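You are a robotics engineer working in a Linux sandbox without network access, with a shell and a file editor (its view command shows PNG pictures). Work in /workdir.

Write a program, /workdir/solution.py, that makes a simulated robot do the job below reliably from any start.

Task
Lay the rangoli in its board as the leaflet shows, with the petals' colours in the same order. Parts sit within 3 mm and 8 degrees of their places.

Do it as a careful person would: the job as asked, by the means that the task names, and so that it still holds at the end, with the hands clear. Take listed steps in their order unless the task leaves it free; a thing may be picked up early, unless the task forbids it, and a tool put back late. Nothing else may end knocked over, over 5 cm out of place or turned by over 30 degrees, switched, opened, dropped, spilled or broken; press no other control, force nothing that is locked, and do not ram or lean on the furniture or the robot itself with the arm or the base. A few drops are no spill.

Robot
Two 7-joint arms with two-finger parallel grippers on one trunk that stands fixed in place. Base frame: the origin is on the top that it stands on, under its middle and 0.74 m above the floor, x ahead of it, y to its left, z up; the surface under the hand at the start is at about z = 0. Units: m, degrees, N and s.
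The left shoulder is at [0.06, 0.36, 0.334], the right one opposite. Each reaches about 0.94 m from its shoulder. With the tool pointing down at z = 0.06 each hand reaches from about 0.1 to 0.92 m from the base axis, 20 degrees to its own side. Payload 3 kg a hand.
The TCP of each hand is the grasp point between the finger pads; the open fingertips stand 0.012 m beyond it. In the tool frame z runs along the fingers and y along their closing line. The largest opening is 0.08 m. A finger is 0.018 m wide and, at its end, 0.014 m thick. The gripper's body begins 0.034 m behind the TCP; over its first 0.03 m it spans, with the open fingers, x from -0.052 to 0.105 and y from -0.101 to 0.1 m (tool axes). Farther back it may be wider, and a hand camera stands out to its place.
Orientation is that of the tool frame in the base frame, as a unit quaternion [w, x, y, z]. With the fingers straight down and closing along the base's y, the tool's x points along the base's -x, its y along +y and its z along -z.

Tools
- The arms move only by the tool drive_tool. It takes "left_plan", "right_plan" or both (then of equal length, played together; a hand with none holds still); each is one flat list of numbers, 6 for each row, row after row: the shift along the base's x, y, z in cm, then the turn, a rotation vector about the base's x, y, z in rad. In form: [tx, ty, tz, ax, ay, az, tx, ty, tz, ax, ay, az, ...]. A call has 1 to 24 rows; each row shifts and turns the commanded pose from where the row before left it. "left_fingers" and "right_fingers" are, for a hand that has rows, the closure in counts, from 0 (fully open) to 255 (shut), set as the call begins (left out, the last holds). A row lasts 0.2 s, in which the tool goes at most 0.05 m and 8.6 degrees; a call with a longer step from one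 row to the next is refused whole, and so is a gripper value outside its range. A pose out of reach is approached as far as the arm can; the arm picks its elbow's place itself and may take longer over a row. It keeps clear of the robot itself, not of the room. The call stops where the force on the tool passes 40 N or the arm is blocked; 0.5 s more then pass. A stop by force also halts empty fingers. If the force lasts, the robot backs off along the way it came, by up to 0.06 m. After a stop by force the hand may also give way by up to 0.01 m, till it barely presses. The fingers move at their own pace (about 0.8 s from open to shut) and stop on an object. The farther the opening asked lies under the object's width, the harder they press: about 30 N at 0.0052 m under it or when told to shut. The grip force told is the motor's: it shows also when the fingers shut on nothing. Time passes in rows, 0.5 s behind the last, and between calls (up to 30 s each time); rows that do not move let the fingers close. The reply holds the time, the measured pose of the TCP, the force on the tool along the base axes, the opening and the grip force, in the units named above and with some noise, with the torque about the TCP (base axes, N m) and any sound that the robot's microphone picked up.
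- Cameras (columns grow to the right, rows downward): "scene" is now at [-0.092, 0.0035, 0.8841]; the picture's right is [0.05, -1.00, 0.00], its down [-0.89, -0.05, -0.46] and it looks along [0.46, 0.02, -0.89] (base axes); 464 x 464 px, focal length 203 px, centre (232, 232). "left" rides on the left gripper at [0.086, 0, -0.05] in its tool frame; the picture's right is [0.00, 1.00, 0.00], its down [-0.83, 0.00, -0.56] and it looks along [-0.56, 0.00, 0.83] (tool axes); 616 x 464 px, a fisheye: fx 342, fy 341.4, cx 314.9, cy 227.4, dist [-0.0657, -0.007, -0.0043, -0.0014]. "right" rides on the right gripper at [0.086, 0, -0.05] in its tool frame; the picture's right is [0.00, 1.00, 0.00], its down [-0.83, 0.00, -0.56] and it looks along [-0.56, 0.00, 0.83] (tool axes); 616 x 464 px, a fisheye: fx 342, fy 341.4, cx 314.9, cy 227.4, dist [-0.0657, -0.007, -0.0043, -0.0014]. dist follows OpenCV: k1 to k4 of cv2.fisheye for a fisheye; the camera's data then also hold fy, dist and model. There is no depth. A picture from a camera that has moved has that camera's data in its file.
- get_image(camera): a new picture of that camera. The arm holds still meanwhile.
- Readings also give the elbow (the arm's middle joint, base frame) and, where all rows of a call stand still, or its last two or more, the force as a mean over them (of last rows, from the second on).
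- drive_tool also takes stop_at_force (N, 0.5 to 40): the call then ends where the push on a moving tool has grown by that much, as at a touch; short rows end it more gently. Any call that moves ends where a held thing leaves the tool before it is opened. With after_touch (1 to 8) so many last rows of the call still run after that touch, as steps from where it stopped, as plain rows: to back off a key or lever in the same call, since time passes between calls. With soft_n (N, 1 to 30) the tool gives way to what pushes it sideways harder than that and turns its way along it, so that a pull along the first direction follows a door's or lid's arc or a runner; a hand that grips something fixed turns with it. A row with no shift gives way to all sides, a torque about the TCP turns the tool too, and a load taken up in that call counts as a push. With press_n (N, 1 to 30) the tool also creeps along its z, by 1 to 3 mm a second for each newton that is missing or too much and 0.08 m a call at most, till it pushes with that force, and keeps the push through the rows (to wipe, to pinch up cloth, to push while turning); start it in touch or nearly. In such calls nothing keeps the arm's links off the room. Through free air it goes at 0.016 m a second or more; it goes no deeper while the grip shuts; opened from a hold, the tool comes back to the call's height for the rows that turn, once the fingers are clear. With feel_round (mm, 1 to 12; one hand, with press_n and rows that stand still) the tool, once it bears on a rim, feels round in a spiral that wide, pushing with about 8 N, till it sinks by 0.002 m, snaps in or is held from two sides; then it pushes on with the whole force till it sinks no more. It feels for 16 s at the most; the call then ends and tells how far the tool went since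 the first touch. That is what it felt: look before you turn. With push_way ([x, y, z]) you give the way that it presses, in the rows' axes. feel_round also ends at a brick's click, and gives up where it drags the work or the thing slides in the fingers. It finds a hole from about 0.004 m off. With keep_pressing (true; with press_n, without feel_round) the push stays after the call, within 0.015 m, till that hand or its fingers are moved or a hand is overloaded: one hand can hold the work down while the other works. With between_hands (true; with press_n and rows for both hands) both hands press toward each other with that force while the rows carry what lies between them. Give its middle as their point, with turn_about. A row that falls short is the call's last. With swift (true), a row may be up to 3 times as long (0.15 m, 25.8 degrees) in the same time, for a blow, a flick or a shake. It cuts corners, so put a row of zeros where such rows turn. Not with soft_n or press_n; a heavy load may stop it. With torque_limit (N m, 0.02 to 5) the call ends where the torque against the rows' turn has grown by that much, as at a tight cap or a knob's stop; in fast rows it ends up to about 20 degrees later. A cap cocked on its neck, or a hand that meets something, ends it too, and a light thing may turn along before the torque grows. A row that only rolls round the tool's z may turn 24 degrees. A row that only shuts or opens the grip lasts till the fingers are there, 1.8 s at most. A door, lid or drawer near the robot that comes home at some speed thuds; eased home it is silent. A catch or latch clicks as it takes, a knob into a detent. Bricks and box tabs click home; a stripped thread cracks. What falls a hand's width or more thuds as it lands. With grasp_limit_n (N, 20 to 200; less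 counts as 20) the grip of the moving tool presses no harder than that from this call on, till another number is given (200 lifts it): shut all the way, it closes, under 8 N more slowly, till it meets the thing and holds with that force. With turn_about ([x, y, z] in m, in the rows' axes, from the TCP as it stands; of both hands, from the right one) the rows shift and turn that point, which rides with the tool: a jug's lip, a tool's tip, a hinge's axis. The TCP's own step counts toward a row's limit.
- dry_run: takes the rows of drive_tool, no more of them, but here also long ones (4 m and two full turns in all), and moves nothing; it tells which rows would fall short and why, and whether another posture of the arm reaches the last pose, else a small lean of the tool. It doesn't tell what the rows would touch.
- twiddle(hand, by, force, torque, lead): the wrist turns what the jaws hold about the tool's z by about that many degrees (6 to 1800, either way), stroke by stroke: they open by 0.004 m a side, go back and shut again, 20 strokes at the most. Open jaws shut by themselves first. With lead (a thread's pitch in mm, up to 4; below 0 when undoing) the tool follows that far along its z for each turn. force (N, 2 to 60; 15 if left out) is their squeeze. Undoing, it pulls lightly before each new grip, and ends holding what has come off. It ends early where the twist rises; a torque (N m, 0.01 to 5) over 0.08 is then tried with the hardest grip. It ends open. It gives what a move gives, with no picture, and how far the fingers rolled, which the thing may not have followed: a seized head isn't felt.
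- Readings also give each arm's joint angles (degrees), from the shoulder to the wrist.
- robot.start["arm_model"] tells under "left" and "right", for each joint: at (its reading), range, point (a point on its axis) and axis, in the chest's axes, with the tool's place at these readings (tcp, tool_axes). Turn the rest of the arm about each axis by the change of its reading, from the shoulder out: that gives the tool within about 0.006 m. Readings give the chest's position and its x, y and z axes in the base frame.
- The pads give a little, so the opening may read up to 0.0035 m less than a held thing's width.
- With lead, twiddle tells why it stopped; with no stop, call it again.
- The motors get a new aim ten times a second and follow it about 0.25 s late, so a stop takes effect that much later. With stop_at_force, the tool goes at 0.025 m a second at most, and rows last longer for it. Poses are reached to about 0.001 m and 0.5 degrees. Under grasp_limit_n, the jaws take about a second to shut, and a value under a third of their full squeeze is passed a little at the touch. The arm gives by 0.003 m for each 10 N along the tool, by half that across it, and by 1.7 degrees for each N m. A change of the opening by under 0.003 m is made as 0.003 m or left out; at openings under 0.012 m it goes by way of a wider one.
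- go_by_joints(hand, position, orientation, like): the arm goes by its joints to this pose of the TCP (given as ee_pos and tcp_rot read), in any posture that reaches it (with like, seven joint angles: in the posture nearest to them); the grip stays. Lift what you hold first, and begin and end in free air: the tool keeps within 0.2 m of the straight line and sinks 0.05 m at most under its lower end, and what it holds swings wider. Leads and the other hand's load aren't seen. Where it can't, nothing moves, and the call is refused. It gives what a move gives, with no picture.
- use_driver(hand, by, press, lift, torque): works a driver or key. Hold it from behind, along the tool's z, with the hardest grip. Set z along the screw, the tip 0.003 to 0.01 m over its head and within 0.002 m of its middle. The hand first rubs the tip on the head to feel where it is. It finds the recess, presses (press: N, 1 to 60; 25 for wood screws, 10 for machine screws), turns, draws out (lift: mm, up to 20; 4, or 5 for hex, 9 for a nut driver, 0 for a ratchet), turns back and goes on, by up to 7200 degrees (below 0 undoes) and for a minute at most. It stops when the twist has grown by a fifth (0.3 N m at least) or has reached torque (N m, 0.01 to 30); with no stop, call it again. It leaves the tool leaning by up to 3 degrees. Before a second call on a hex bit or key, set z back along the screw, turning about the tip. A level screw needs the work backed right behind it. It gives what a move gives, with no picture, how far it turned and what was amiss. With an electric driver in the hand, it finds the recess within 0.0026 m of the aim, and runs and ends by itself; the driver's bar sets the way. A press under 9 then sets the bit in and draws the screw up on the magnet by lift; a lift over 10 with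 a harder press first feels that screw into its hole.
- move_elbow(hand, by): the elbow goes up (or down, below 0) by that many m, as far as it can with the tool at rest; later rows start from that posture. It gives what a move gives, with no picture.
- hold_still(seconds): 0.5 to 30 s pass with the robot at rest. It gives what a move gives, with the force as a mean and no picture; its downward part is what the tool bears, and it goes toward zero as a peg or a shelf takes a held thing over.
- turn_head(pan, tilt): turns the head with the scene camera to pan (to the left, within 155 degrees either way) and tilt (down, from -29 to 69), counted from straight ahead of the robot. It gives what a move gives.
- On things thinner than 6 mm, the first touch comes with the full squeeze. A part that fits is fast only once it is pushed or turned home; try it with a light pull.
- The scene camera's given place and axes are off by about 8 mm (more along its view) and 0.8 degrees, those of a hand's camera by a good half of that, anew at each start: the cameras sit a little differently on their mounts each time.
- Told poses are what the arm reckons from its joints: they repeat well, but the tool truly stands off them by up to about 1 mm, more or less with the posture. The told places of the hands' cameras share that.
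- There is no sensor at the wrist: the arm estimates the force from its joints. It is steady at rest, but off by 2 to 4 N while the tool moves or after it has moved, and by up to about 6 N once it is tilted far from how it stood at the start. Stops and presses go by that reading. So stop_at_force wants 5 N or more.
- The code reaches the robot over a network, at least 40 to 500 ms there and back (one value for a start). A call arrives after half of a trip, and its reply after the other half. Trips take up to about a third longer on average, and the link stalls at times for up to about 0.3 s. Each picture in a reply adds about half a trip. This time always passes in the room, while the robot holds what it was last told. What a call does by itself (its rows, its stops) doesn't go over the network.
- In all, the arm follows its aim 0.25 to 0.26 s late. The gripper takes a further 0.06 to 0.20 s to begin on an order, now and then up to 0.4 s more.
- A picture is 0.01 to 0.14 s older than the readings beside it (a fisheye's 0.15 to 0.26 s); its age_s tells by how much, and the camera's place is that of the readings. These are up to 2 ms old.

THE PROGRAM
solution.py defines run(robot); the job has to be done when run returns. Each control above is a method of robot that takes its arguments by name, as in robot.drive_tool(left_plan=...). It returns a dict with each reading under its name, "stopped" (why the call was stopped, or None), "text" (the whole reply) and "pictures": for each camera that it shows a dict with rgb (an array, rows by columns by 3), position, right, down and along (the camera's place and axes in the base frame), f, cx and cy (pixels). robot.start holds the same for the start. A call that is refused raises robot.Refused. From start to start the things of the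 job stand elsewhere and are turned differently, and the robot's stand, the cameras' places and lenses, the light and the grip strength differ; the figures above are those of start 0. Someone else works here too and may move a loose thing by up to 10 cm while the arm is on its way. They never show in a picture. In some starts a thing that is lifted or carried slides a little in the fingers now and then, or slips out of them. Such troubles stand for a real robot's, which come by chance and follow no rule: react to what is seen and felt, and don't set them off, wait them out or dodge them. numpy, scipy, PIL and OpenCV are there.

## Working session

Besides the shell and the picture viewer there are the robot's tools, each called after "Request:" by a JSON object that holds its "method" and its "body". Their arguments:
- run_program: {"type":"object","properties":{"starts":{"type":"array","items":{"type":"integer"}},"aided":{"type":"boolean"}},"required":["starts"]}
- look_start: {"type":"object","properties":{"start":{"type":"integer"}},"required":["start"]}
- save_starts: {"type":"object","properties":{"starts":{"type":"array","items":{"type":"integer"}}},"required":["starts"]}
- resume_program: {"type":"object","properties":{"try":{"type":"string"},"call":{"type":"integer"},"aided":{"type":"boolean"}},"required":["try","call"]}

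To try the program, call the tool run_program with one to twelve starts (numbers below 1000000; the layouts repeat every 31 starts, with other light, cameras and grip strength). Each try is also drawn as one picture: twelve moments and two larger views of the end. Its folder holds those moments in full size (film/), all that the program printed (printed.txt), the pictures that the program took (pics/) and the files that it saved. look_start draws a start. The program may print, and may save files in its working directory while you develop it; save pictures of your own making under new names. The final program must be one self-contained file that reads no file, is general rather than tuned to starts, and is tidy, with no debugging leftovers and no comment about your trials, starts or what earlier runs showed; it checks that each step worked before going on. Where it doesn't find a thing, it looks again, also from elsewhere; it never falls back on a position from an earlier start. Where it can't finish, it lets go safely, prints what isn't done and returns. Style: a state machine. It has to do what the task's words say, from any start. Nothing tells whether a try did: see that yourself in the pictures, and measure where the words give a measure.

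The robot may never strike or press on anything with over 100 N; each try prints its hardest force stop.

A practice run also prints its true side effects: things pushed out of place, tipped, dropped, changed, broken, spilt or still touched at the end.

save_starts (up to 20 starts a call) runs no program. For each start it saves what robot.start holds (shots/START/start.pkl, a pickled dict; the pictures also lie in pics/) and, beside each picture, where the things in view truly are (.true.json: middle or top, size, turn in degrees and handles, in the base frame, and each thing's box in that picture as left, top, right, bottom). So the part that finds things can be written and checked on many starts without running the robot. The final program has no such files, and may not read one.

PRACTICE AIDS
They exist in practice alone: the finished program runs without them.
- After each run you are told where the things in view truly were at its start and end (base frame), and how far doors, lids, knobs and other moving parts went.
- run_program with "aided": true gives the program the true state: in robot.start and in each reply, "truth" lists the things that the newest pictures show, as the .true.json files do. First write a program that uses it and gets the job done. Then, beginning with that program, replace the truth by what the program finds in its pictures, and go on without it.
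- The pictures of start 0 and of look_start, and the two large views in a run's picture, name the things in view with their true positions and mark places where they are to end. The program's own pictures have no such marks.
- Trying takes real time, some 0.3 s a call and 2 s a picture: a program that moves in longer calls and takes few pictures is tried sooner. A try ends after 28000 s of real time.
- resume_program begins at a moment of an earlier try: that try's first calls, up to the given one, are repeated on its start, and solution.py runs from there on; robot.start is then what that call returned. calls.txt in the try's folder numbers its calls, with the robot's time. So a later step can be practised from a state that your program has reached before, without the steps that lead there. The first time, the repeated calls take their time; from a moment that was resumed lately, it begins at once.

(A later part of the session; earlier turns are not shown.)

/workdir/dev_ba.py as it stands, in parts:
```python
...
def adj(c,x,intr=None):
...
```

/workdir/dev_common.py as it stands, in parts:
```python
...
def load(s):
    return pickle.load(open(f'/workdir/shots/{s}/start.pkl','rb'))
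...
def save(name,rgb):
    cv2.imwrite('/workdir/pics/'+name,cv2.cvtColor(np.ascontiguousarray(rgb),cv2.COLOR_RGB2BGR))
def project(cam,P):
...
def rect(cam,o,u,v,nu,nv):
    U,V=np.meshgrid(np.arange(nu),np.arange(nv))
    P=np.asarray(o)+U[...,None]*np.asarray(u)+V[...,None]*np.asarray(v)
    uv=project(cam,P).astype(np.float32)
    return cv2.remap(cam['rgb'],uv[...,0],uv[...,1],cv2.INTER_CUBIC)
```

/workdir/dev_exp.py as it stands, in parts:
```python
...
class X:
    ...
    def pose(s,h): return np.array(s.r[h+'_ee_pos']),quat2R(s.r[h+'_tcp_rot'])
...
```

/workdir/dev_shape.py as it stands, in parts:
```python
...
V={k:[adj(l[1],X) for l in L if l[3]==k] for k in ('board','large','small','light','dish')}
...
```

View /workdir/pics/c2.png

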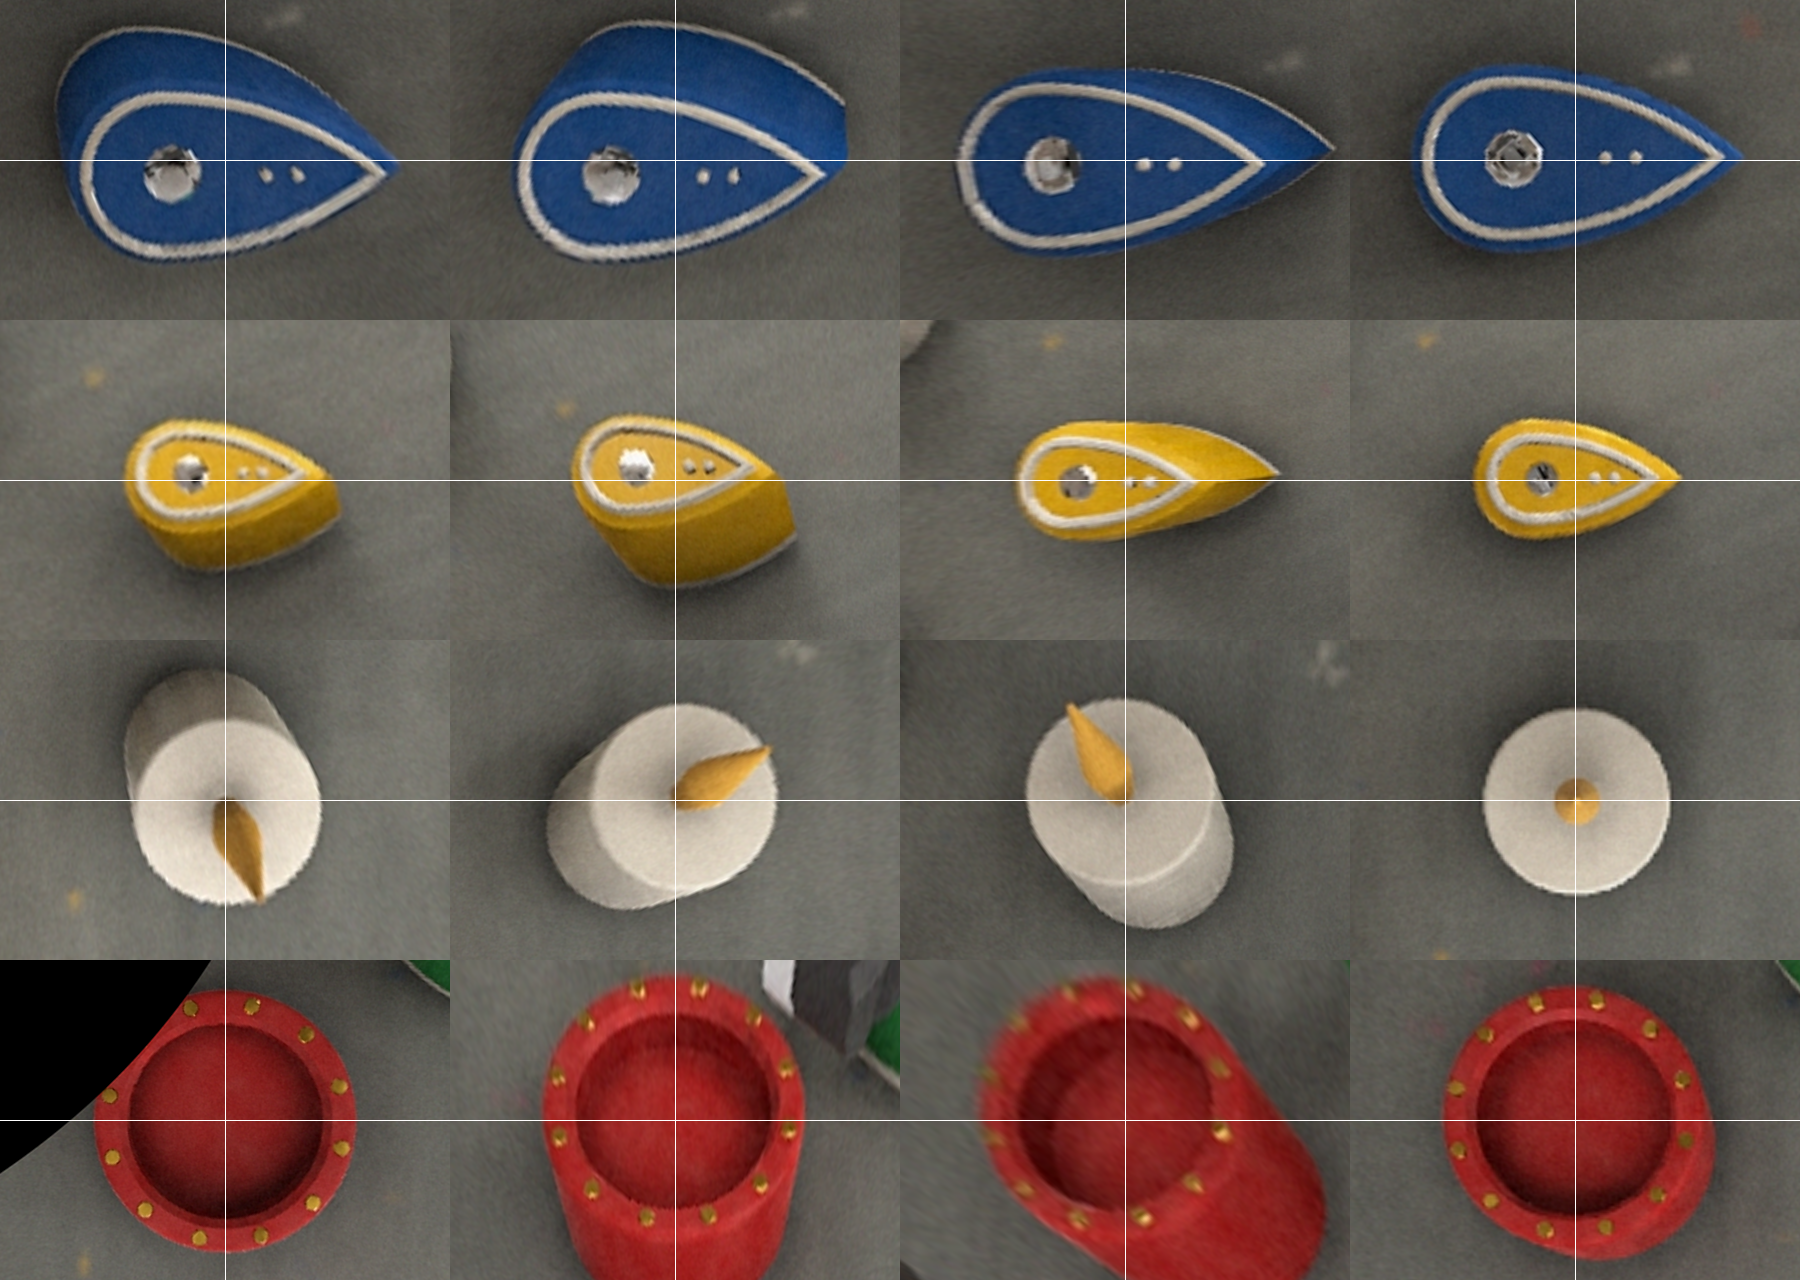

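```bash
cd /workdir; cat > dev_shape2.py <<'E'
from dev_shape import *
from scipy.ndimage import map_coordinates, gaussian_filter1d
def tear(t,x0,a,b,m,c=0):
    return np.stack([x0+a*np.cos(t),b*np.sin(t)*np.abs(np.sin(t/2))**m*(1+c*np.cos(t))],-1)
def to3(xy,z,pose):
    a=np.radians(pose[2]); R=np.array([[np.cos(a),-np.sin(a)],[np.sin(a),np.cos(a)]])
    return np.concatenate([xy@R.T+pose[:2],np.full(xy.shape[:-1]+(1,),z)],-1)/1000
def samp(img,uv): return map_coordinates(img,[uv[...,1],uv[...,0]],order=1,mode='nearest')
def measure(cam,img,f,t,reach,mode):
    P=f(t); uv=project(cam,P); tg=project(cam,f(t+1e-3))-uv; n=np.stack([tg[:,1],-tg[:,0]],-1); n/=np.linalg.norm(n,axis=1)[:,None]
    cen=uv.mean(0); n*=np.sign(((uv-cen)*n).sum())
    sc=cam['f']/np.linalg.norm(P-cam['position'],axis=1)/1000
    s=np.linspace(-1,1,61)[None]*reach*sc[:,None]
    pr=samp(img,uv[:,None]+s[...,None]*n[:,None])
    if mode=='ridge':
        pr=gaussian_filter1d(pr,2,axis=1); w=np.clip(pr-(pr.max(1)*.6+np.maximum(pr[:,:15].min(1),pr[:,-15:].min(1))*.4)[:,None],0,None)
    else:
        g=gaussian_filter1d(pr,2,axis=1,order=1)*(-1 if mode=='fall' else 1); w=np.clip(g-.6*g.max(1)[:,None],0,None)
    off=(w*s).sum(1)/(w.sum(1)+1e-9)
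    return uv+off[:,None]*n,n
def fit(views,chan,model,p,reach,mode,t,sel=None,free=None,it=(1,.7,.6)):
    p=np.array(p,float); free=np.arange(len(p)) if free is None else np.array(free)
    for k in it:
        obs=[]
        for c in views:
            tt=t if sel is None else t[sel(c,model(p,t),p,t)]
            obs.append((c,tt,*measure(c,chan(c['rgb'].astype(np.float32)),lambda u:model(p,u),tt,reach*k,mode)))
        def res(q):
            pp=p.copy(); pp[free]=q
            return np.concatenate([((project(c,model(pp,tt))-uv)*n).sum(1) for c,tt,uv,n in obs])
        s=least_squares(res,p[free],loss='soft_l1',f_scale=.3,x_scale='jac'); p[free]=s.x
    return p,np.median(np.abs(s.fun))
white=lambda im:im.min(2)
t=np.linspace(.35,2*np.pi-.35,70)
def facing(c,P,p,t,sign=1):
    tg=np.gradient(P,axis=0); n=np.stack([tg[:,1],-tg[:,0]],-1); n/=np.linalg.norm(n,axis=1)[:,None]
    d=c['position']-P; return sign*(n*d[:,:2]).sum(1)/d[:,2]>0.15
if __name__=='__main__':
  for k,p0 in (('large',[337,205,-101,20.5,29.3,20,1,0]),('small',[438,-357,-117,20.5,16,10.5,1,0])):
    vs=V[k][1:6] if k=='large' else V[k][1:6]
    mod=lambda p,t:to3(tear(t,0,*p[4:8]),p[3],p[:3])
    p,e=fit(vs,white,mod,p0,2.6,'ridge',t,free=range(7)); print(k,'outline',p,e)
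    for v in vs:
        q,e=fit([v],white,mod,p,2.2,'ridge',t,free=range(4)); print('     ',q[:4]-p[:4],e)
    sat=lambda im:(im.max(2)-im.min(2))/(im.max(2)+10)
    body=lambda q,t:to3(tear(t,*q[1:5]),q[0],p[:3])
    q0=[1,0,33.5,24.7,1] if k=='large' else [1,1,21,15.6,1]
    q,e=fit(vs,sat,body,q0,2.5,'fall',t,sel=facing,free=[1,2,3,4]); print('   foot',q,e, 'half width',tear(t,*q[1:5])[:,1].max(),'at',tear(t,*q[1:5])[tear(t,*q[1:5])[:,1].argmax(),0])
    q0[0]=18
    q,e=fit(vs[-1:],sat,body,q0,2.5,'fall',t,free=[1,2,3,4]); print('   top view',q,e, 'half width',tear(t,*q[1:5])[:,1].max())
  L4=pickle.load(open('runs/004_start0/log.pkl','rb')); c7=adj(L4[7][1]['pictures']['right'],X)
  green=lambda im:im[...,1]
  for k,ang,p0 in (('large',30,[18,104,35.5,26.3,1]),('small',0,[18,58,23,17,1])):
    out=[]
    for i in range(6):
        mod=lambda p,t:to3(tear(t,*p[1:5]),p[0],[BP[0],BP[1],BP[3]+ang+60*i])
        p,e=fit(V['board']+[c7],green,mod,p0,2.5,'rise',t,sel=lambda *a:facing(*a,sign=-1),free=[1,2,3,4]); out.append(p); 
    print(k,'pocket foot',np.mean(out,0),np.std(out,0),'half width',tear(t,*np.mean(out,0)[1:])[:,1].max())
  circ=lambda p,t:to3(np.stack([np.cos(t),np.sin(t)],-1)*p[3],p[2],[p[0],p[1],0])
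  tc=np.linspace(0,2*np.pi,60)
  print('centre pocket',fit(V['board']+[c7],green,circ,[BP[0],BP[1],18,27],2.5,'rise',tc,sel=lambda *a:facing(*a,sign=-1),free=[0,1,3]))
  print('light top',fit(V['light'],white,circ,[511,-306,16,18.3],2,'fall',tc,sel=lambda *a:~facing(*a)))
  print('light foot',fit(V['light'][:3],white,circ,[511,-306,0,18.3],2,'fall',tc,sel=facing))
E
python3 dev_shape2.py; python3 -c "
from dev_shape import *
L4=pickle.load(open('runs/004_start0/log.pkl','rb'))
c=adj(L4[10][1]['pictures']['right'],X); r=0.0001
im=rect(c,[.3435-.035,-.4055,.03],[r,0,0],[0,0,-r],700,350)
c=adj(L4[11][1]['pictures']['right'],X)
im2=rect(c,[.5108,-.3062-.035,.04],[0,r,0],[0,0,-r],700,450)
c=adj(L4[10][1]['pictures']['right'],X)
ims=[rect(c,[.3435-.03,-.4055-.03,z],[2*r,0,0],[0,2*r,0],300,300) for z in (.008,.010,.012,.0205)]
for i in ims: cv2.circle(i,(150,150),int(.0195/2/r),(0,255,0),1)
cv2.circle(ims[-1],(150,150),int(.0235/2/r),(0,255,0),1)
for k in range(0,450,50): im2[k]=255
save('c2.png',np.vstack([np.hstack(ims),np.pad(im2,((0,0),(0,500),(0,0)))]))
"
```

```text
large outline [ 336.994  204.321 -100.792   21.017   29.031   19.909    1.056    0.   ] 0.4790514698970798
      [-0.171 -0.028  0.29  -0.123] 0.38606167964633864
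      [-0.28   0.023 -0.016 -0.185] 0.38794741303984864
      [-0.123 -0.119  0.137  0.006] 0.4018830886086404
      [-0.27  -0.446 -0.36   0.12 ] 0.35398017800226034
      [0.706 0.343 0.053 0.084] 0.5067940416051171
   foot [ 1.    -0.544 31.092 20.603  0.809] 0.9074653369057666 half width 16.50523589649764 at -10.224042819322554
   top view [18.     0.435 33.925 24.734  0.994] 0.8251592389222249 half width 19.057724617607274
small outline [ 438.37  -356.959 -116.74    20.941   16.111   10.628    1.081    0.   ] 0.42446943282729455
      [-0.459  0.156  0.683  0.511] 0.3051057494636378
      [-0.051 -0.029 -0.389  0.029] 0.2955759426128691
      [-0.28  -0.303  0.154  0.543] 0.2964162712183769
      [-0.031  0.104 -0.05  -0.131] 0.29519313505469225
      [ 0.294 -0.101  0.031  0.398] 0.4186213549069807
   foot [ 1.    -0.23  18.256 12.827  0.787] 1.2174549548433582 half width 10.323647304904362 at -5.913887640019765
   top view [18.     1.086 21.598 16.174  0.965] 0.44845893405446635 half width 12.537018957064197
large pocket foot [ 18.    105.953  36.424  26.166   0.905] [0.    1.511 0.766 1.219 0.163] half width 20.542048533367687
small pocket foot [18.    59.946 23.986 17.705  1.042] [0.    1.574 1.098 1.263 0.324] half width 13.503624925786642
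centre pocket (array([364.51 , -66.336,  18.   ,  27.659]), np.float64(0.5124701161826947))
light top (array([ 511.056, -306.281,   17.959,   18.364]), np.float64(0.35833527782211416))
light foot (array([ 510.837, -306.173,    2.777,   18.573]), np.float64(0.21398782234779468))/workdir/dev_shape2.py:11: RuntimeWarning: Mean of empty slice.
  cen=uv.mean(0); n*=np.sign(((uv-cen)*n).sum())
numpy/_core/_methods.py:136: RuntimeWarning: invalid value encountered in divide
  ret = um.true_divide(
```

View /workdir/pics/c2.png

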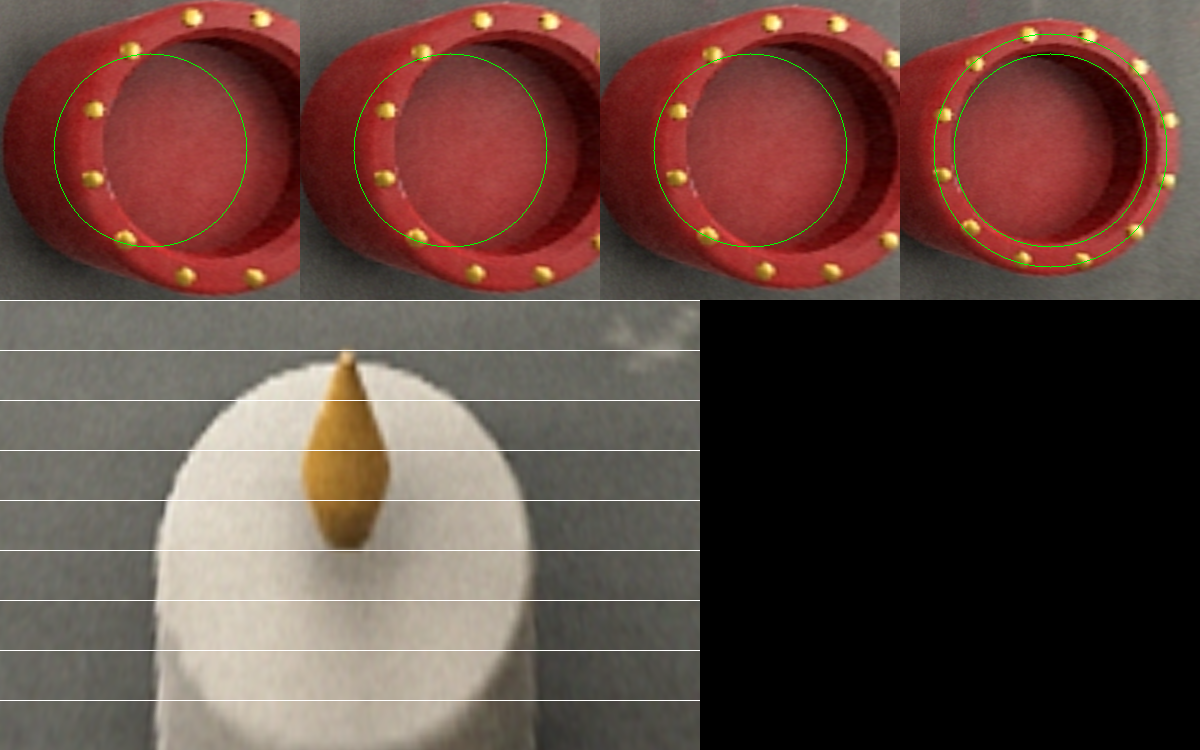

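```bash
cd /workdir && ls -la && cat dev_common.py dev_kin.py dev_body.py dev_exp.py
```

```text
total 60
drwxr-xr-x  7 agent agent 4096 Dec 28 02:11 .
drwxr-xr-x 22 root  root  4096 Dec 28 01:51 ..
drwxr-xr-x  2 agent agent 4096 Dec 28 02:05 __pycache__
-rw-r--r--  1 agent agent 3224 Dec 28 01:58 dev_ba.py
-rw-r--r--  1 agent agent 2648 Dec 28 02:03 dev_body.py
-rw-r--r--  1 agent agent 1334 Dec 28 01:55 dev_common.py
-rw-r--r--  1 agent agent 1995 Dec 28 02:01 dev_exp.py
-rw-r--r--  1 agent agent 2912 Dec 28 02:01 dev_kin.py
-rw-r--r--  1 agent agent 1339 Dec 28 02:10 dev_shape.py
-rw-r--r--  1 agent agent 4052 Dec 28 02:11 dev_shape2.py
drwxr-xr-x  2 agent agent 4096 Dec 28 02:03 pics
drwxr-xr-x  8 agent agent 4096 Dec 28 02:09 runs
drwxr-xr-x 33 agent agent 4096 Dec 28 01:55 shots
-rw-r--r--  1 agent agent 1048 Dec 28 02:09 solution.py
drwxr-xr-x  3 agent agent 4096 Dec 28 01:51 start0
import pickle, json, numpy as np, cv2
def load(s):
    return pickle.load(open(f'/workdir/shots/{s}/start.pkl','rb'))
def truth(s):
    th={}
    out=[]
    for c in ('scene','left','right'):
        for t in json.load(open(f'/workdir/shots/{s}/pics/000_{c}.true.json'))['things']:
            k=(t['name'],tuple(t['centre']))
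            if k not in th:
                th[k]=1; out.append(t)
    return out
def save(name,rgb):
    cv2.imwrite('/workdir/pics/'+name,cv2.cvtColor(np.ascontiguousarray(rgb),cv2.COLOR_RGB2BGR))
def project(cam,P):
    P=np.asarray(P,float)
    d=P-np.asarray(cam['position'])
    x=d@np.asarray(cam['right']); y=d@np.asarray(cam['down']); z=d@np.asarray(cam['along'])
    if cam.get('model')=='fisheye':
        r=np.hypot(x,y); th=np.arctan2(r,z); k=cam['dist']; t2=th*th
        td=th*(1+t2*(k[0]+t2*(k[1]+t2*(k[2]+t2*k[3]))))
        s=td/np.maximum(r,1e-9)
        s=np.where(th<1.35,s,1e4)
        return np.stack([cam['cx']+cam['f']*x*s,cam['cy']+cam['fy']*y*s],-1)
    return np.stack([cam['cx']+cam['f']*x/z,cam['cy']+cam['f']*y/z],-1)
def rect(cam,o,u,v,nu,nv):
    U,V=np.meshgrid(np.arange(nu),np.arange(nv))
    P=np.asarray(o)+U[...,None]*np.asarray(u)+V[...,None]*np.asarray(v)
    uv=project(cam,P).astype(np.float32)
    return cv2.remap(cam['rgb'],uv[...,0],uv[...,1],cv2.INTER_CUBIC)
import numpy as np
from scipy.spatial.transform import Rotation as Rot
SH={'left':np.array([.06,.36,.334]),'right':np.array([.06,-.36,.334])}
SIDE={'left':-1,'right':1}
UP,OFF,FORE,WOFF,TOOL=.316,.0825,.384,.088,.207
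LIM=np.array([[-164,164],[-99,99],[-164,164],[6,174],[-164,164],[-33,179],[-209,119.]])
def rot(ax,a):
    a=np.asarray(a,float); c,s=np.cos(a),np.sin(a); R=np.zeros(a.shape+(3,3)); i,j=(ax+1)%3,(ax+2)%3
    R[...,ax,ax]=1; R[...,i,i]=c; R[...,j,j]=c; R[...,i,j]=-s; R[...,j,i]=s
    return R
def frames(h,j):
    q=np.radians(np.asarray(j,float)); s=SIDE[h]
    R1=rot(2,s*q[...,0]); R2=R1@rot(1,q[...,1]); R3=R2@rot(2,s*q[...,2]); R4=R3@rot(1,q[...,3])
    R5=R4@rot(2,s*q[...,4]); R6=R5@rot(1,q[...,5]); R7=R6@rot(2,s*q[...,6])
    S=np.broadcast_to(SH[h],R1.shape[:-1]); E=S+R3@[OFF,0,UP]; W=E+R4@[-OFF,0,FORE]; P=W+R6@[-WOFF,0,TOOL]
    return [(S,R1),(S,R2),(E,R3),(E,R4),(W,R5),(W,R6),(P,R7)]
def fk(h,j): return frames(h,j)[-1]
def ik(h,p,R,j7):
    """all postures for the tool pose at each of the angles j7; rows of nan where none"""
    s=SIDE[h]; j7=np.asarray(j7,float)
    R6=R@rot(2,-s*np.radians(j7)); x6,y6,z7=R6[...,0],R6[...,1],R6[...,2]
    V=p-TOOL*z7+WOFF*x6-SH[h]; d2=(V*V).sum(-1)
    l1,l2=np.hypot(UP,OFF),np.hypot(FORE,OFF)
    with np.errstate(invalid='ignore',divide='ignore'):
        q4=np.arccos((d2-l1*l1-l2*l2)/(2*l1*l2))+np.arctan2(OFF,UP)+np.arctan2(OFF,FORE)
        c=OFF*np.sin(q4)+FORE+UP*np.cos(q4); e=OFF*np.cos(q4)-OFF-UP*np.sin(q4)
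        a,b=(V*z7).sum(-1),-(V*x6).sum(-1); out=[]
        for br in (-1,1):
            q6=np.arctan2(b,a)+br*np.arccos(c/np.hypot(a,b))
            z5=np.cos(q6)[...,None]*z7-np.sin(q6)[...,None]*x6
            x4=(V-c[...,None]*z5)/e[...,None]; y4=np.cross(z5,x4)
            q5=np.arctan2(-(y6*x4).sum(-1),(y6*y4).sum(-1))
            z3=np.cos(q4)[...,None]*z5-np.sin(q4)[...,None]*x4; x3=np.cross(y4,z3)
            for f in (1,-1):
                q=[s*np.arctan2(f*z3[...,1],f*z3[...,0]),f*np.arccos(z3[...,2]),s*np.arctan2(f*y4[...,2],-f*x3[...,2]),q4,s*q5,(q6+np.pi/2)%(2*np.pi)-np.pi/2,np.radians(j7)+0*q4]
                out.append(np.degrees(np.stack(q,-1)))
    return np.stack(out,-2)
def quat2R(q): return Rot.from_quat([q[1],q[2],q[3],q[0]]).as_matrix()
def R2quat(R): x,y,z,w=Rot.from_matrix(R).as_quat(); return [float(w),float(x),float(y),float(z)]
def toolR(yaw,tilt=0,roll=0):
    return rot(2,np.radians(yaw))@rot(1,np.radians(tilt))@rot(0,np.radians(roll))@np.diag([-1.,1,-1])
if __name__=='__main__':
    import pickle
    np.set_printoptions(precision=2,suppress=True,linewidth=160)
    L=pickle.load(open('runs/004_start0/log.pkl','rb'))
    for h,_,r in L:
        j=r[h+'_joint angles']; p,R=fk(h,j); p0=np.array(r[h+'_ee_pos']); R0=quat2R(r[h+'_tcp_rot'])
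        S=ik(h,p,R,j[6])
        print(h,(p-p0)*1000,np.degrees(Rot.from_matrix(R@R0.T).as_rotvec()),np.nanmin(np.abs(S-j).max(1)))
from dev_kin import *
def chain(f,a,b,r,n): return [(f,*c,r) for c in np.linspace(a,b,n)]
BALLS=np.array(
 chain(0,(0,0,-.19),(0,0,-.07),.058,4)+chain(0,(0,-.03,0),(0,-.072,0),.058,2)+
 chain(1,(0,.03,0),(0,.072,0),.058,2)+chain(1,(0,0,.08),(0,0,.2),.058,4)+
 chain(2,(-.0825,0,-.08),(0,.03,0),.056,3)+chain(2,(0,.058,0),(0,.058,0),.053,1)+
 chain(3,(0,-.02,0),(0,-.058,0),.053,2)+chain(3,(-.06,-.01,.05),(-.0825,0,.11),.056,2)+
 chain(4,(0,0,-.23),(0,.02,-.19),.055,2)+chain(4,(0,.065,-.15),(0,.085,-.06),.035,3)+chain(4,(0,.03,0),(0,.08,0),.05,2)+
 chain(5,(0,-.005,0),(0,-.005,0),.048,1)+chain(5,(-.088,0,-.04),(-.088,0,.04),.047,3)+
 chain(6,(0,0,-.135),(0,0,-.135),.046,1)+chain(6,(0,-.068,-.135),(0,-.068,-.135),.024,1)+chain(6,(0,.072,-.115),(0,.072,-.115),.022,1)+
 chain(6,(0,-.078,-.082),(0,.078,-.082),.029,5)+chain(6,(0,-.083,-.052),(0,.083,-.052),.022,7)+
 chain(6,(-.036,0,-.058),(-.036,0,-.075),.02,2)+chain(6,(.06,0,-.084),(.06,0,-.084),.012,1)+chain(6,(.093,0,-.067),(.093,0,-.067),.024,1)+
 chain(6,(0,-.055,-.022),(0,.055,-.022),.014,2)+chain(6,(0,-.046,.003),(0,.046,.003),.011,2))
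FR=BALLS[:,0].astype(int); RAD=BALLS[:,4]
def balls(h,j):
    F=frames(h,j); O=np.stack([f[0] for f in F],-2); R=np.stack([f[1] for f in F],-3)
    return O[...,FR,:]+np.einsum('...nij,nj->...ni',R[...,FR,:,:],BALLS[:,1:4]*[1,SIDE[h],1])
A,B=np.where(((FR[:,None]<=1)&(FR[None]>=4))|((FR[:,None]==2)&(FR[None]>=5)))
def seg(P,a,b):
    a=np.array(a);b=np.array(b); t=np.clip((P-a)@(b-a)/((b-a)@(b-a)),0,1); return np.linalg.norm(P-a-t[...,None]*(b-a),axis=-1)
def cyl(P,c,r,top):
    d=np.hypot(P[...,0]-c[0],P[...,1]-c[1])-r; z=P[...,2]-top
    return np.where((d>0)&(z>0),np.hypot(d,z),np.maximum(d,z))
def box(P,lo,hi):
    q=np.maximum(np.array(lo)-P,P-np.array(hi)); return np.linalg.norm(np.maximum(q,0),axis=-1)+np.minimum(q.max(-1),0)
def selfgap(h,j,parts=False):
    P=balls(h,j)
    d1=(np.linalg.norm(P[...,A,:]-P[...,B,:],axis=-1)-RAD[A]-RAD[B]).min(-1)
    Q=P[...,FR>=2,:]; r=RAD[FR>=2]
    d2=np.min([np.minimum(np.minimum(cyl(Q,s,.072,.06),cyl(Q,s,.06,.4 if s is not SH[h] else .14)),np.minimum(box(Q,s*[1,1,0]+[-.15,-.065,0],s*[1,1,0]+[-.01,.065,.11]),box(Q,s*[1,1,0]+[-.15,-.093,0],s*[1,1,0]+[0,.093,.025]))) for s in SH.values()],0)
    d3=np.min([cyl(Q,(0,0),.05,.07),box(Q,(-.06,-.03,.07),(.065,.03,.115)),seg(Q,(-.01,0,.1),(-.12,0,.88))-.022],0)
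    out=np.stack([d1,(d2-r).min(-1),(d3-r).min(-1)],-1)
    return out if parts else out.min(-1)
def margin(j): return np.minimum(j-LIM[:,0],LIM[:,1]-j).min(-1)
def sols(h,p,R,m=3,step=3):
    S=ik(h,np.array(p),R,np.arange(-207,118,step)).reshape(-1,7); return S[margin(S)>m]
import numpy as np, pickle, os, time
from dev_kin import *
np.set_printoptions(precision=3,suppress=True,linewidth=200)
class X:
    def __init__(s,robot): s.robot=robot; s.r=robot.start; s.log=[]
    def pose(s,h): return np.array(s.r[h+'_ee_pos']),quat2R(s.r[h+'_tcp_rot'])
    def j(s,h): return np.array(s.r[h+'_joint angles'])
    def rep(s,tag,h,p,R,t):
        p1,R1=s.pose(h); r=s.r
        print(tag,h,np.round(p,3),'err',np.round((p1-p)*1000,1),np.round(np.degrees(Rot.from_matrix(R1@R.T).as_rotvec()),1),r['stopped'],r[h+'_joint angles'],r['clock'],round(time.time()-t,2),'w',r[h+'_width'],r[h+'_grasp_force'],r[h+'_contact_force'])
    def rows(s,h,p,R,step=0.045):
        p0,R0=s.pose(h); d=np.array(p)-p0; rv=Rot.from_matrix(R@R0.T).as_rotvec()
        n=int(max(1,np.ceil(np.linalg.norm(d)/step),np.ceil(np.degrees(np.linalg.norm(rv))/8)))
        return [float(x) for x in list(d*100/n)+list(rv/n)],n
    def move(s,h,p,R,step=0.045,**kw):
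        row,n=s.rows(h,p,R,step); t=time.time()
        while n>0:
            k=min(n,24); n-=k
            s.r=s.robot.drive_tool(**{h+'_plan':row*k},**kw)
        s.rep('move',h,np.array(p),R,t); return s.r
    def go(s,h,j):
        p,R=fk(h,j); t=time.time()
        try: s.r=s.robot.go_by_joints(hand=h,position=[float(x) for x in p],orientation=R2quat(R),like=[float(x) for x in j])
        except s.robot.Refused as e:
            print('REFUSED',h,np.round(j,1),p,e); return False
        s.rep('go %s'%np.round(j,1).tolist(),h,p,R,t); return True
    def near(s,h,p,R,j0=None):
        j0=s.j(h) if j0 is None else np.array(j0)
        S=ik(h,np.array(p),R,np.arange(-205,116,1.)).reshape(-1,7)
        S=S[((S>LIM[:,0]+4)&(S<LIM[:,1]-4)).all(1)]
        return S[np.argmin(np.linalg.norm(S-j0,axis=1))]
    def snap(s,c,tag=None):
        r=s.robot.get_image(camera=c); s.log.append((c,r['pictures'][c],{k:v for k,v in s.r.items() if k!='pictures'},tag,r.get('truth')))
    def done(s): pickle.dump(s.log,open('log.pkl','wb'))
```

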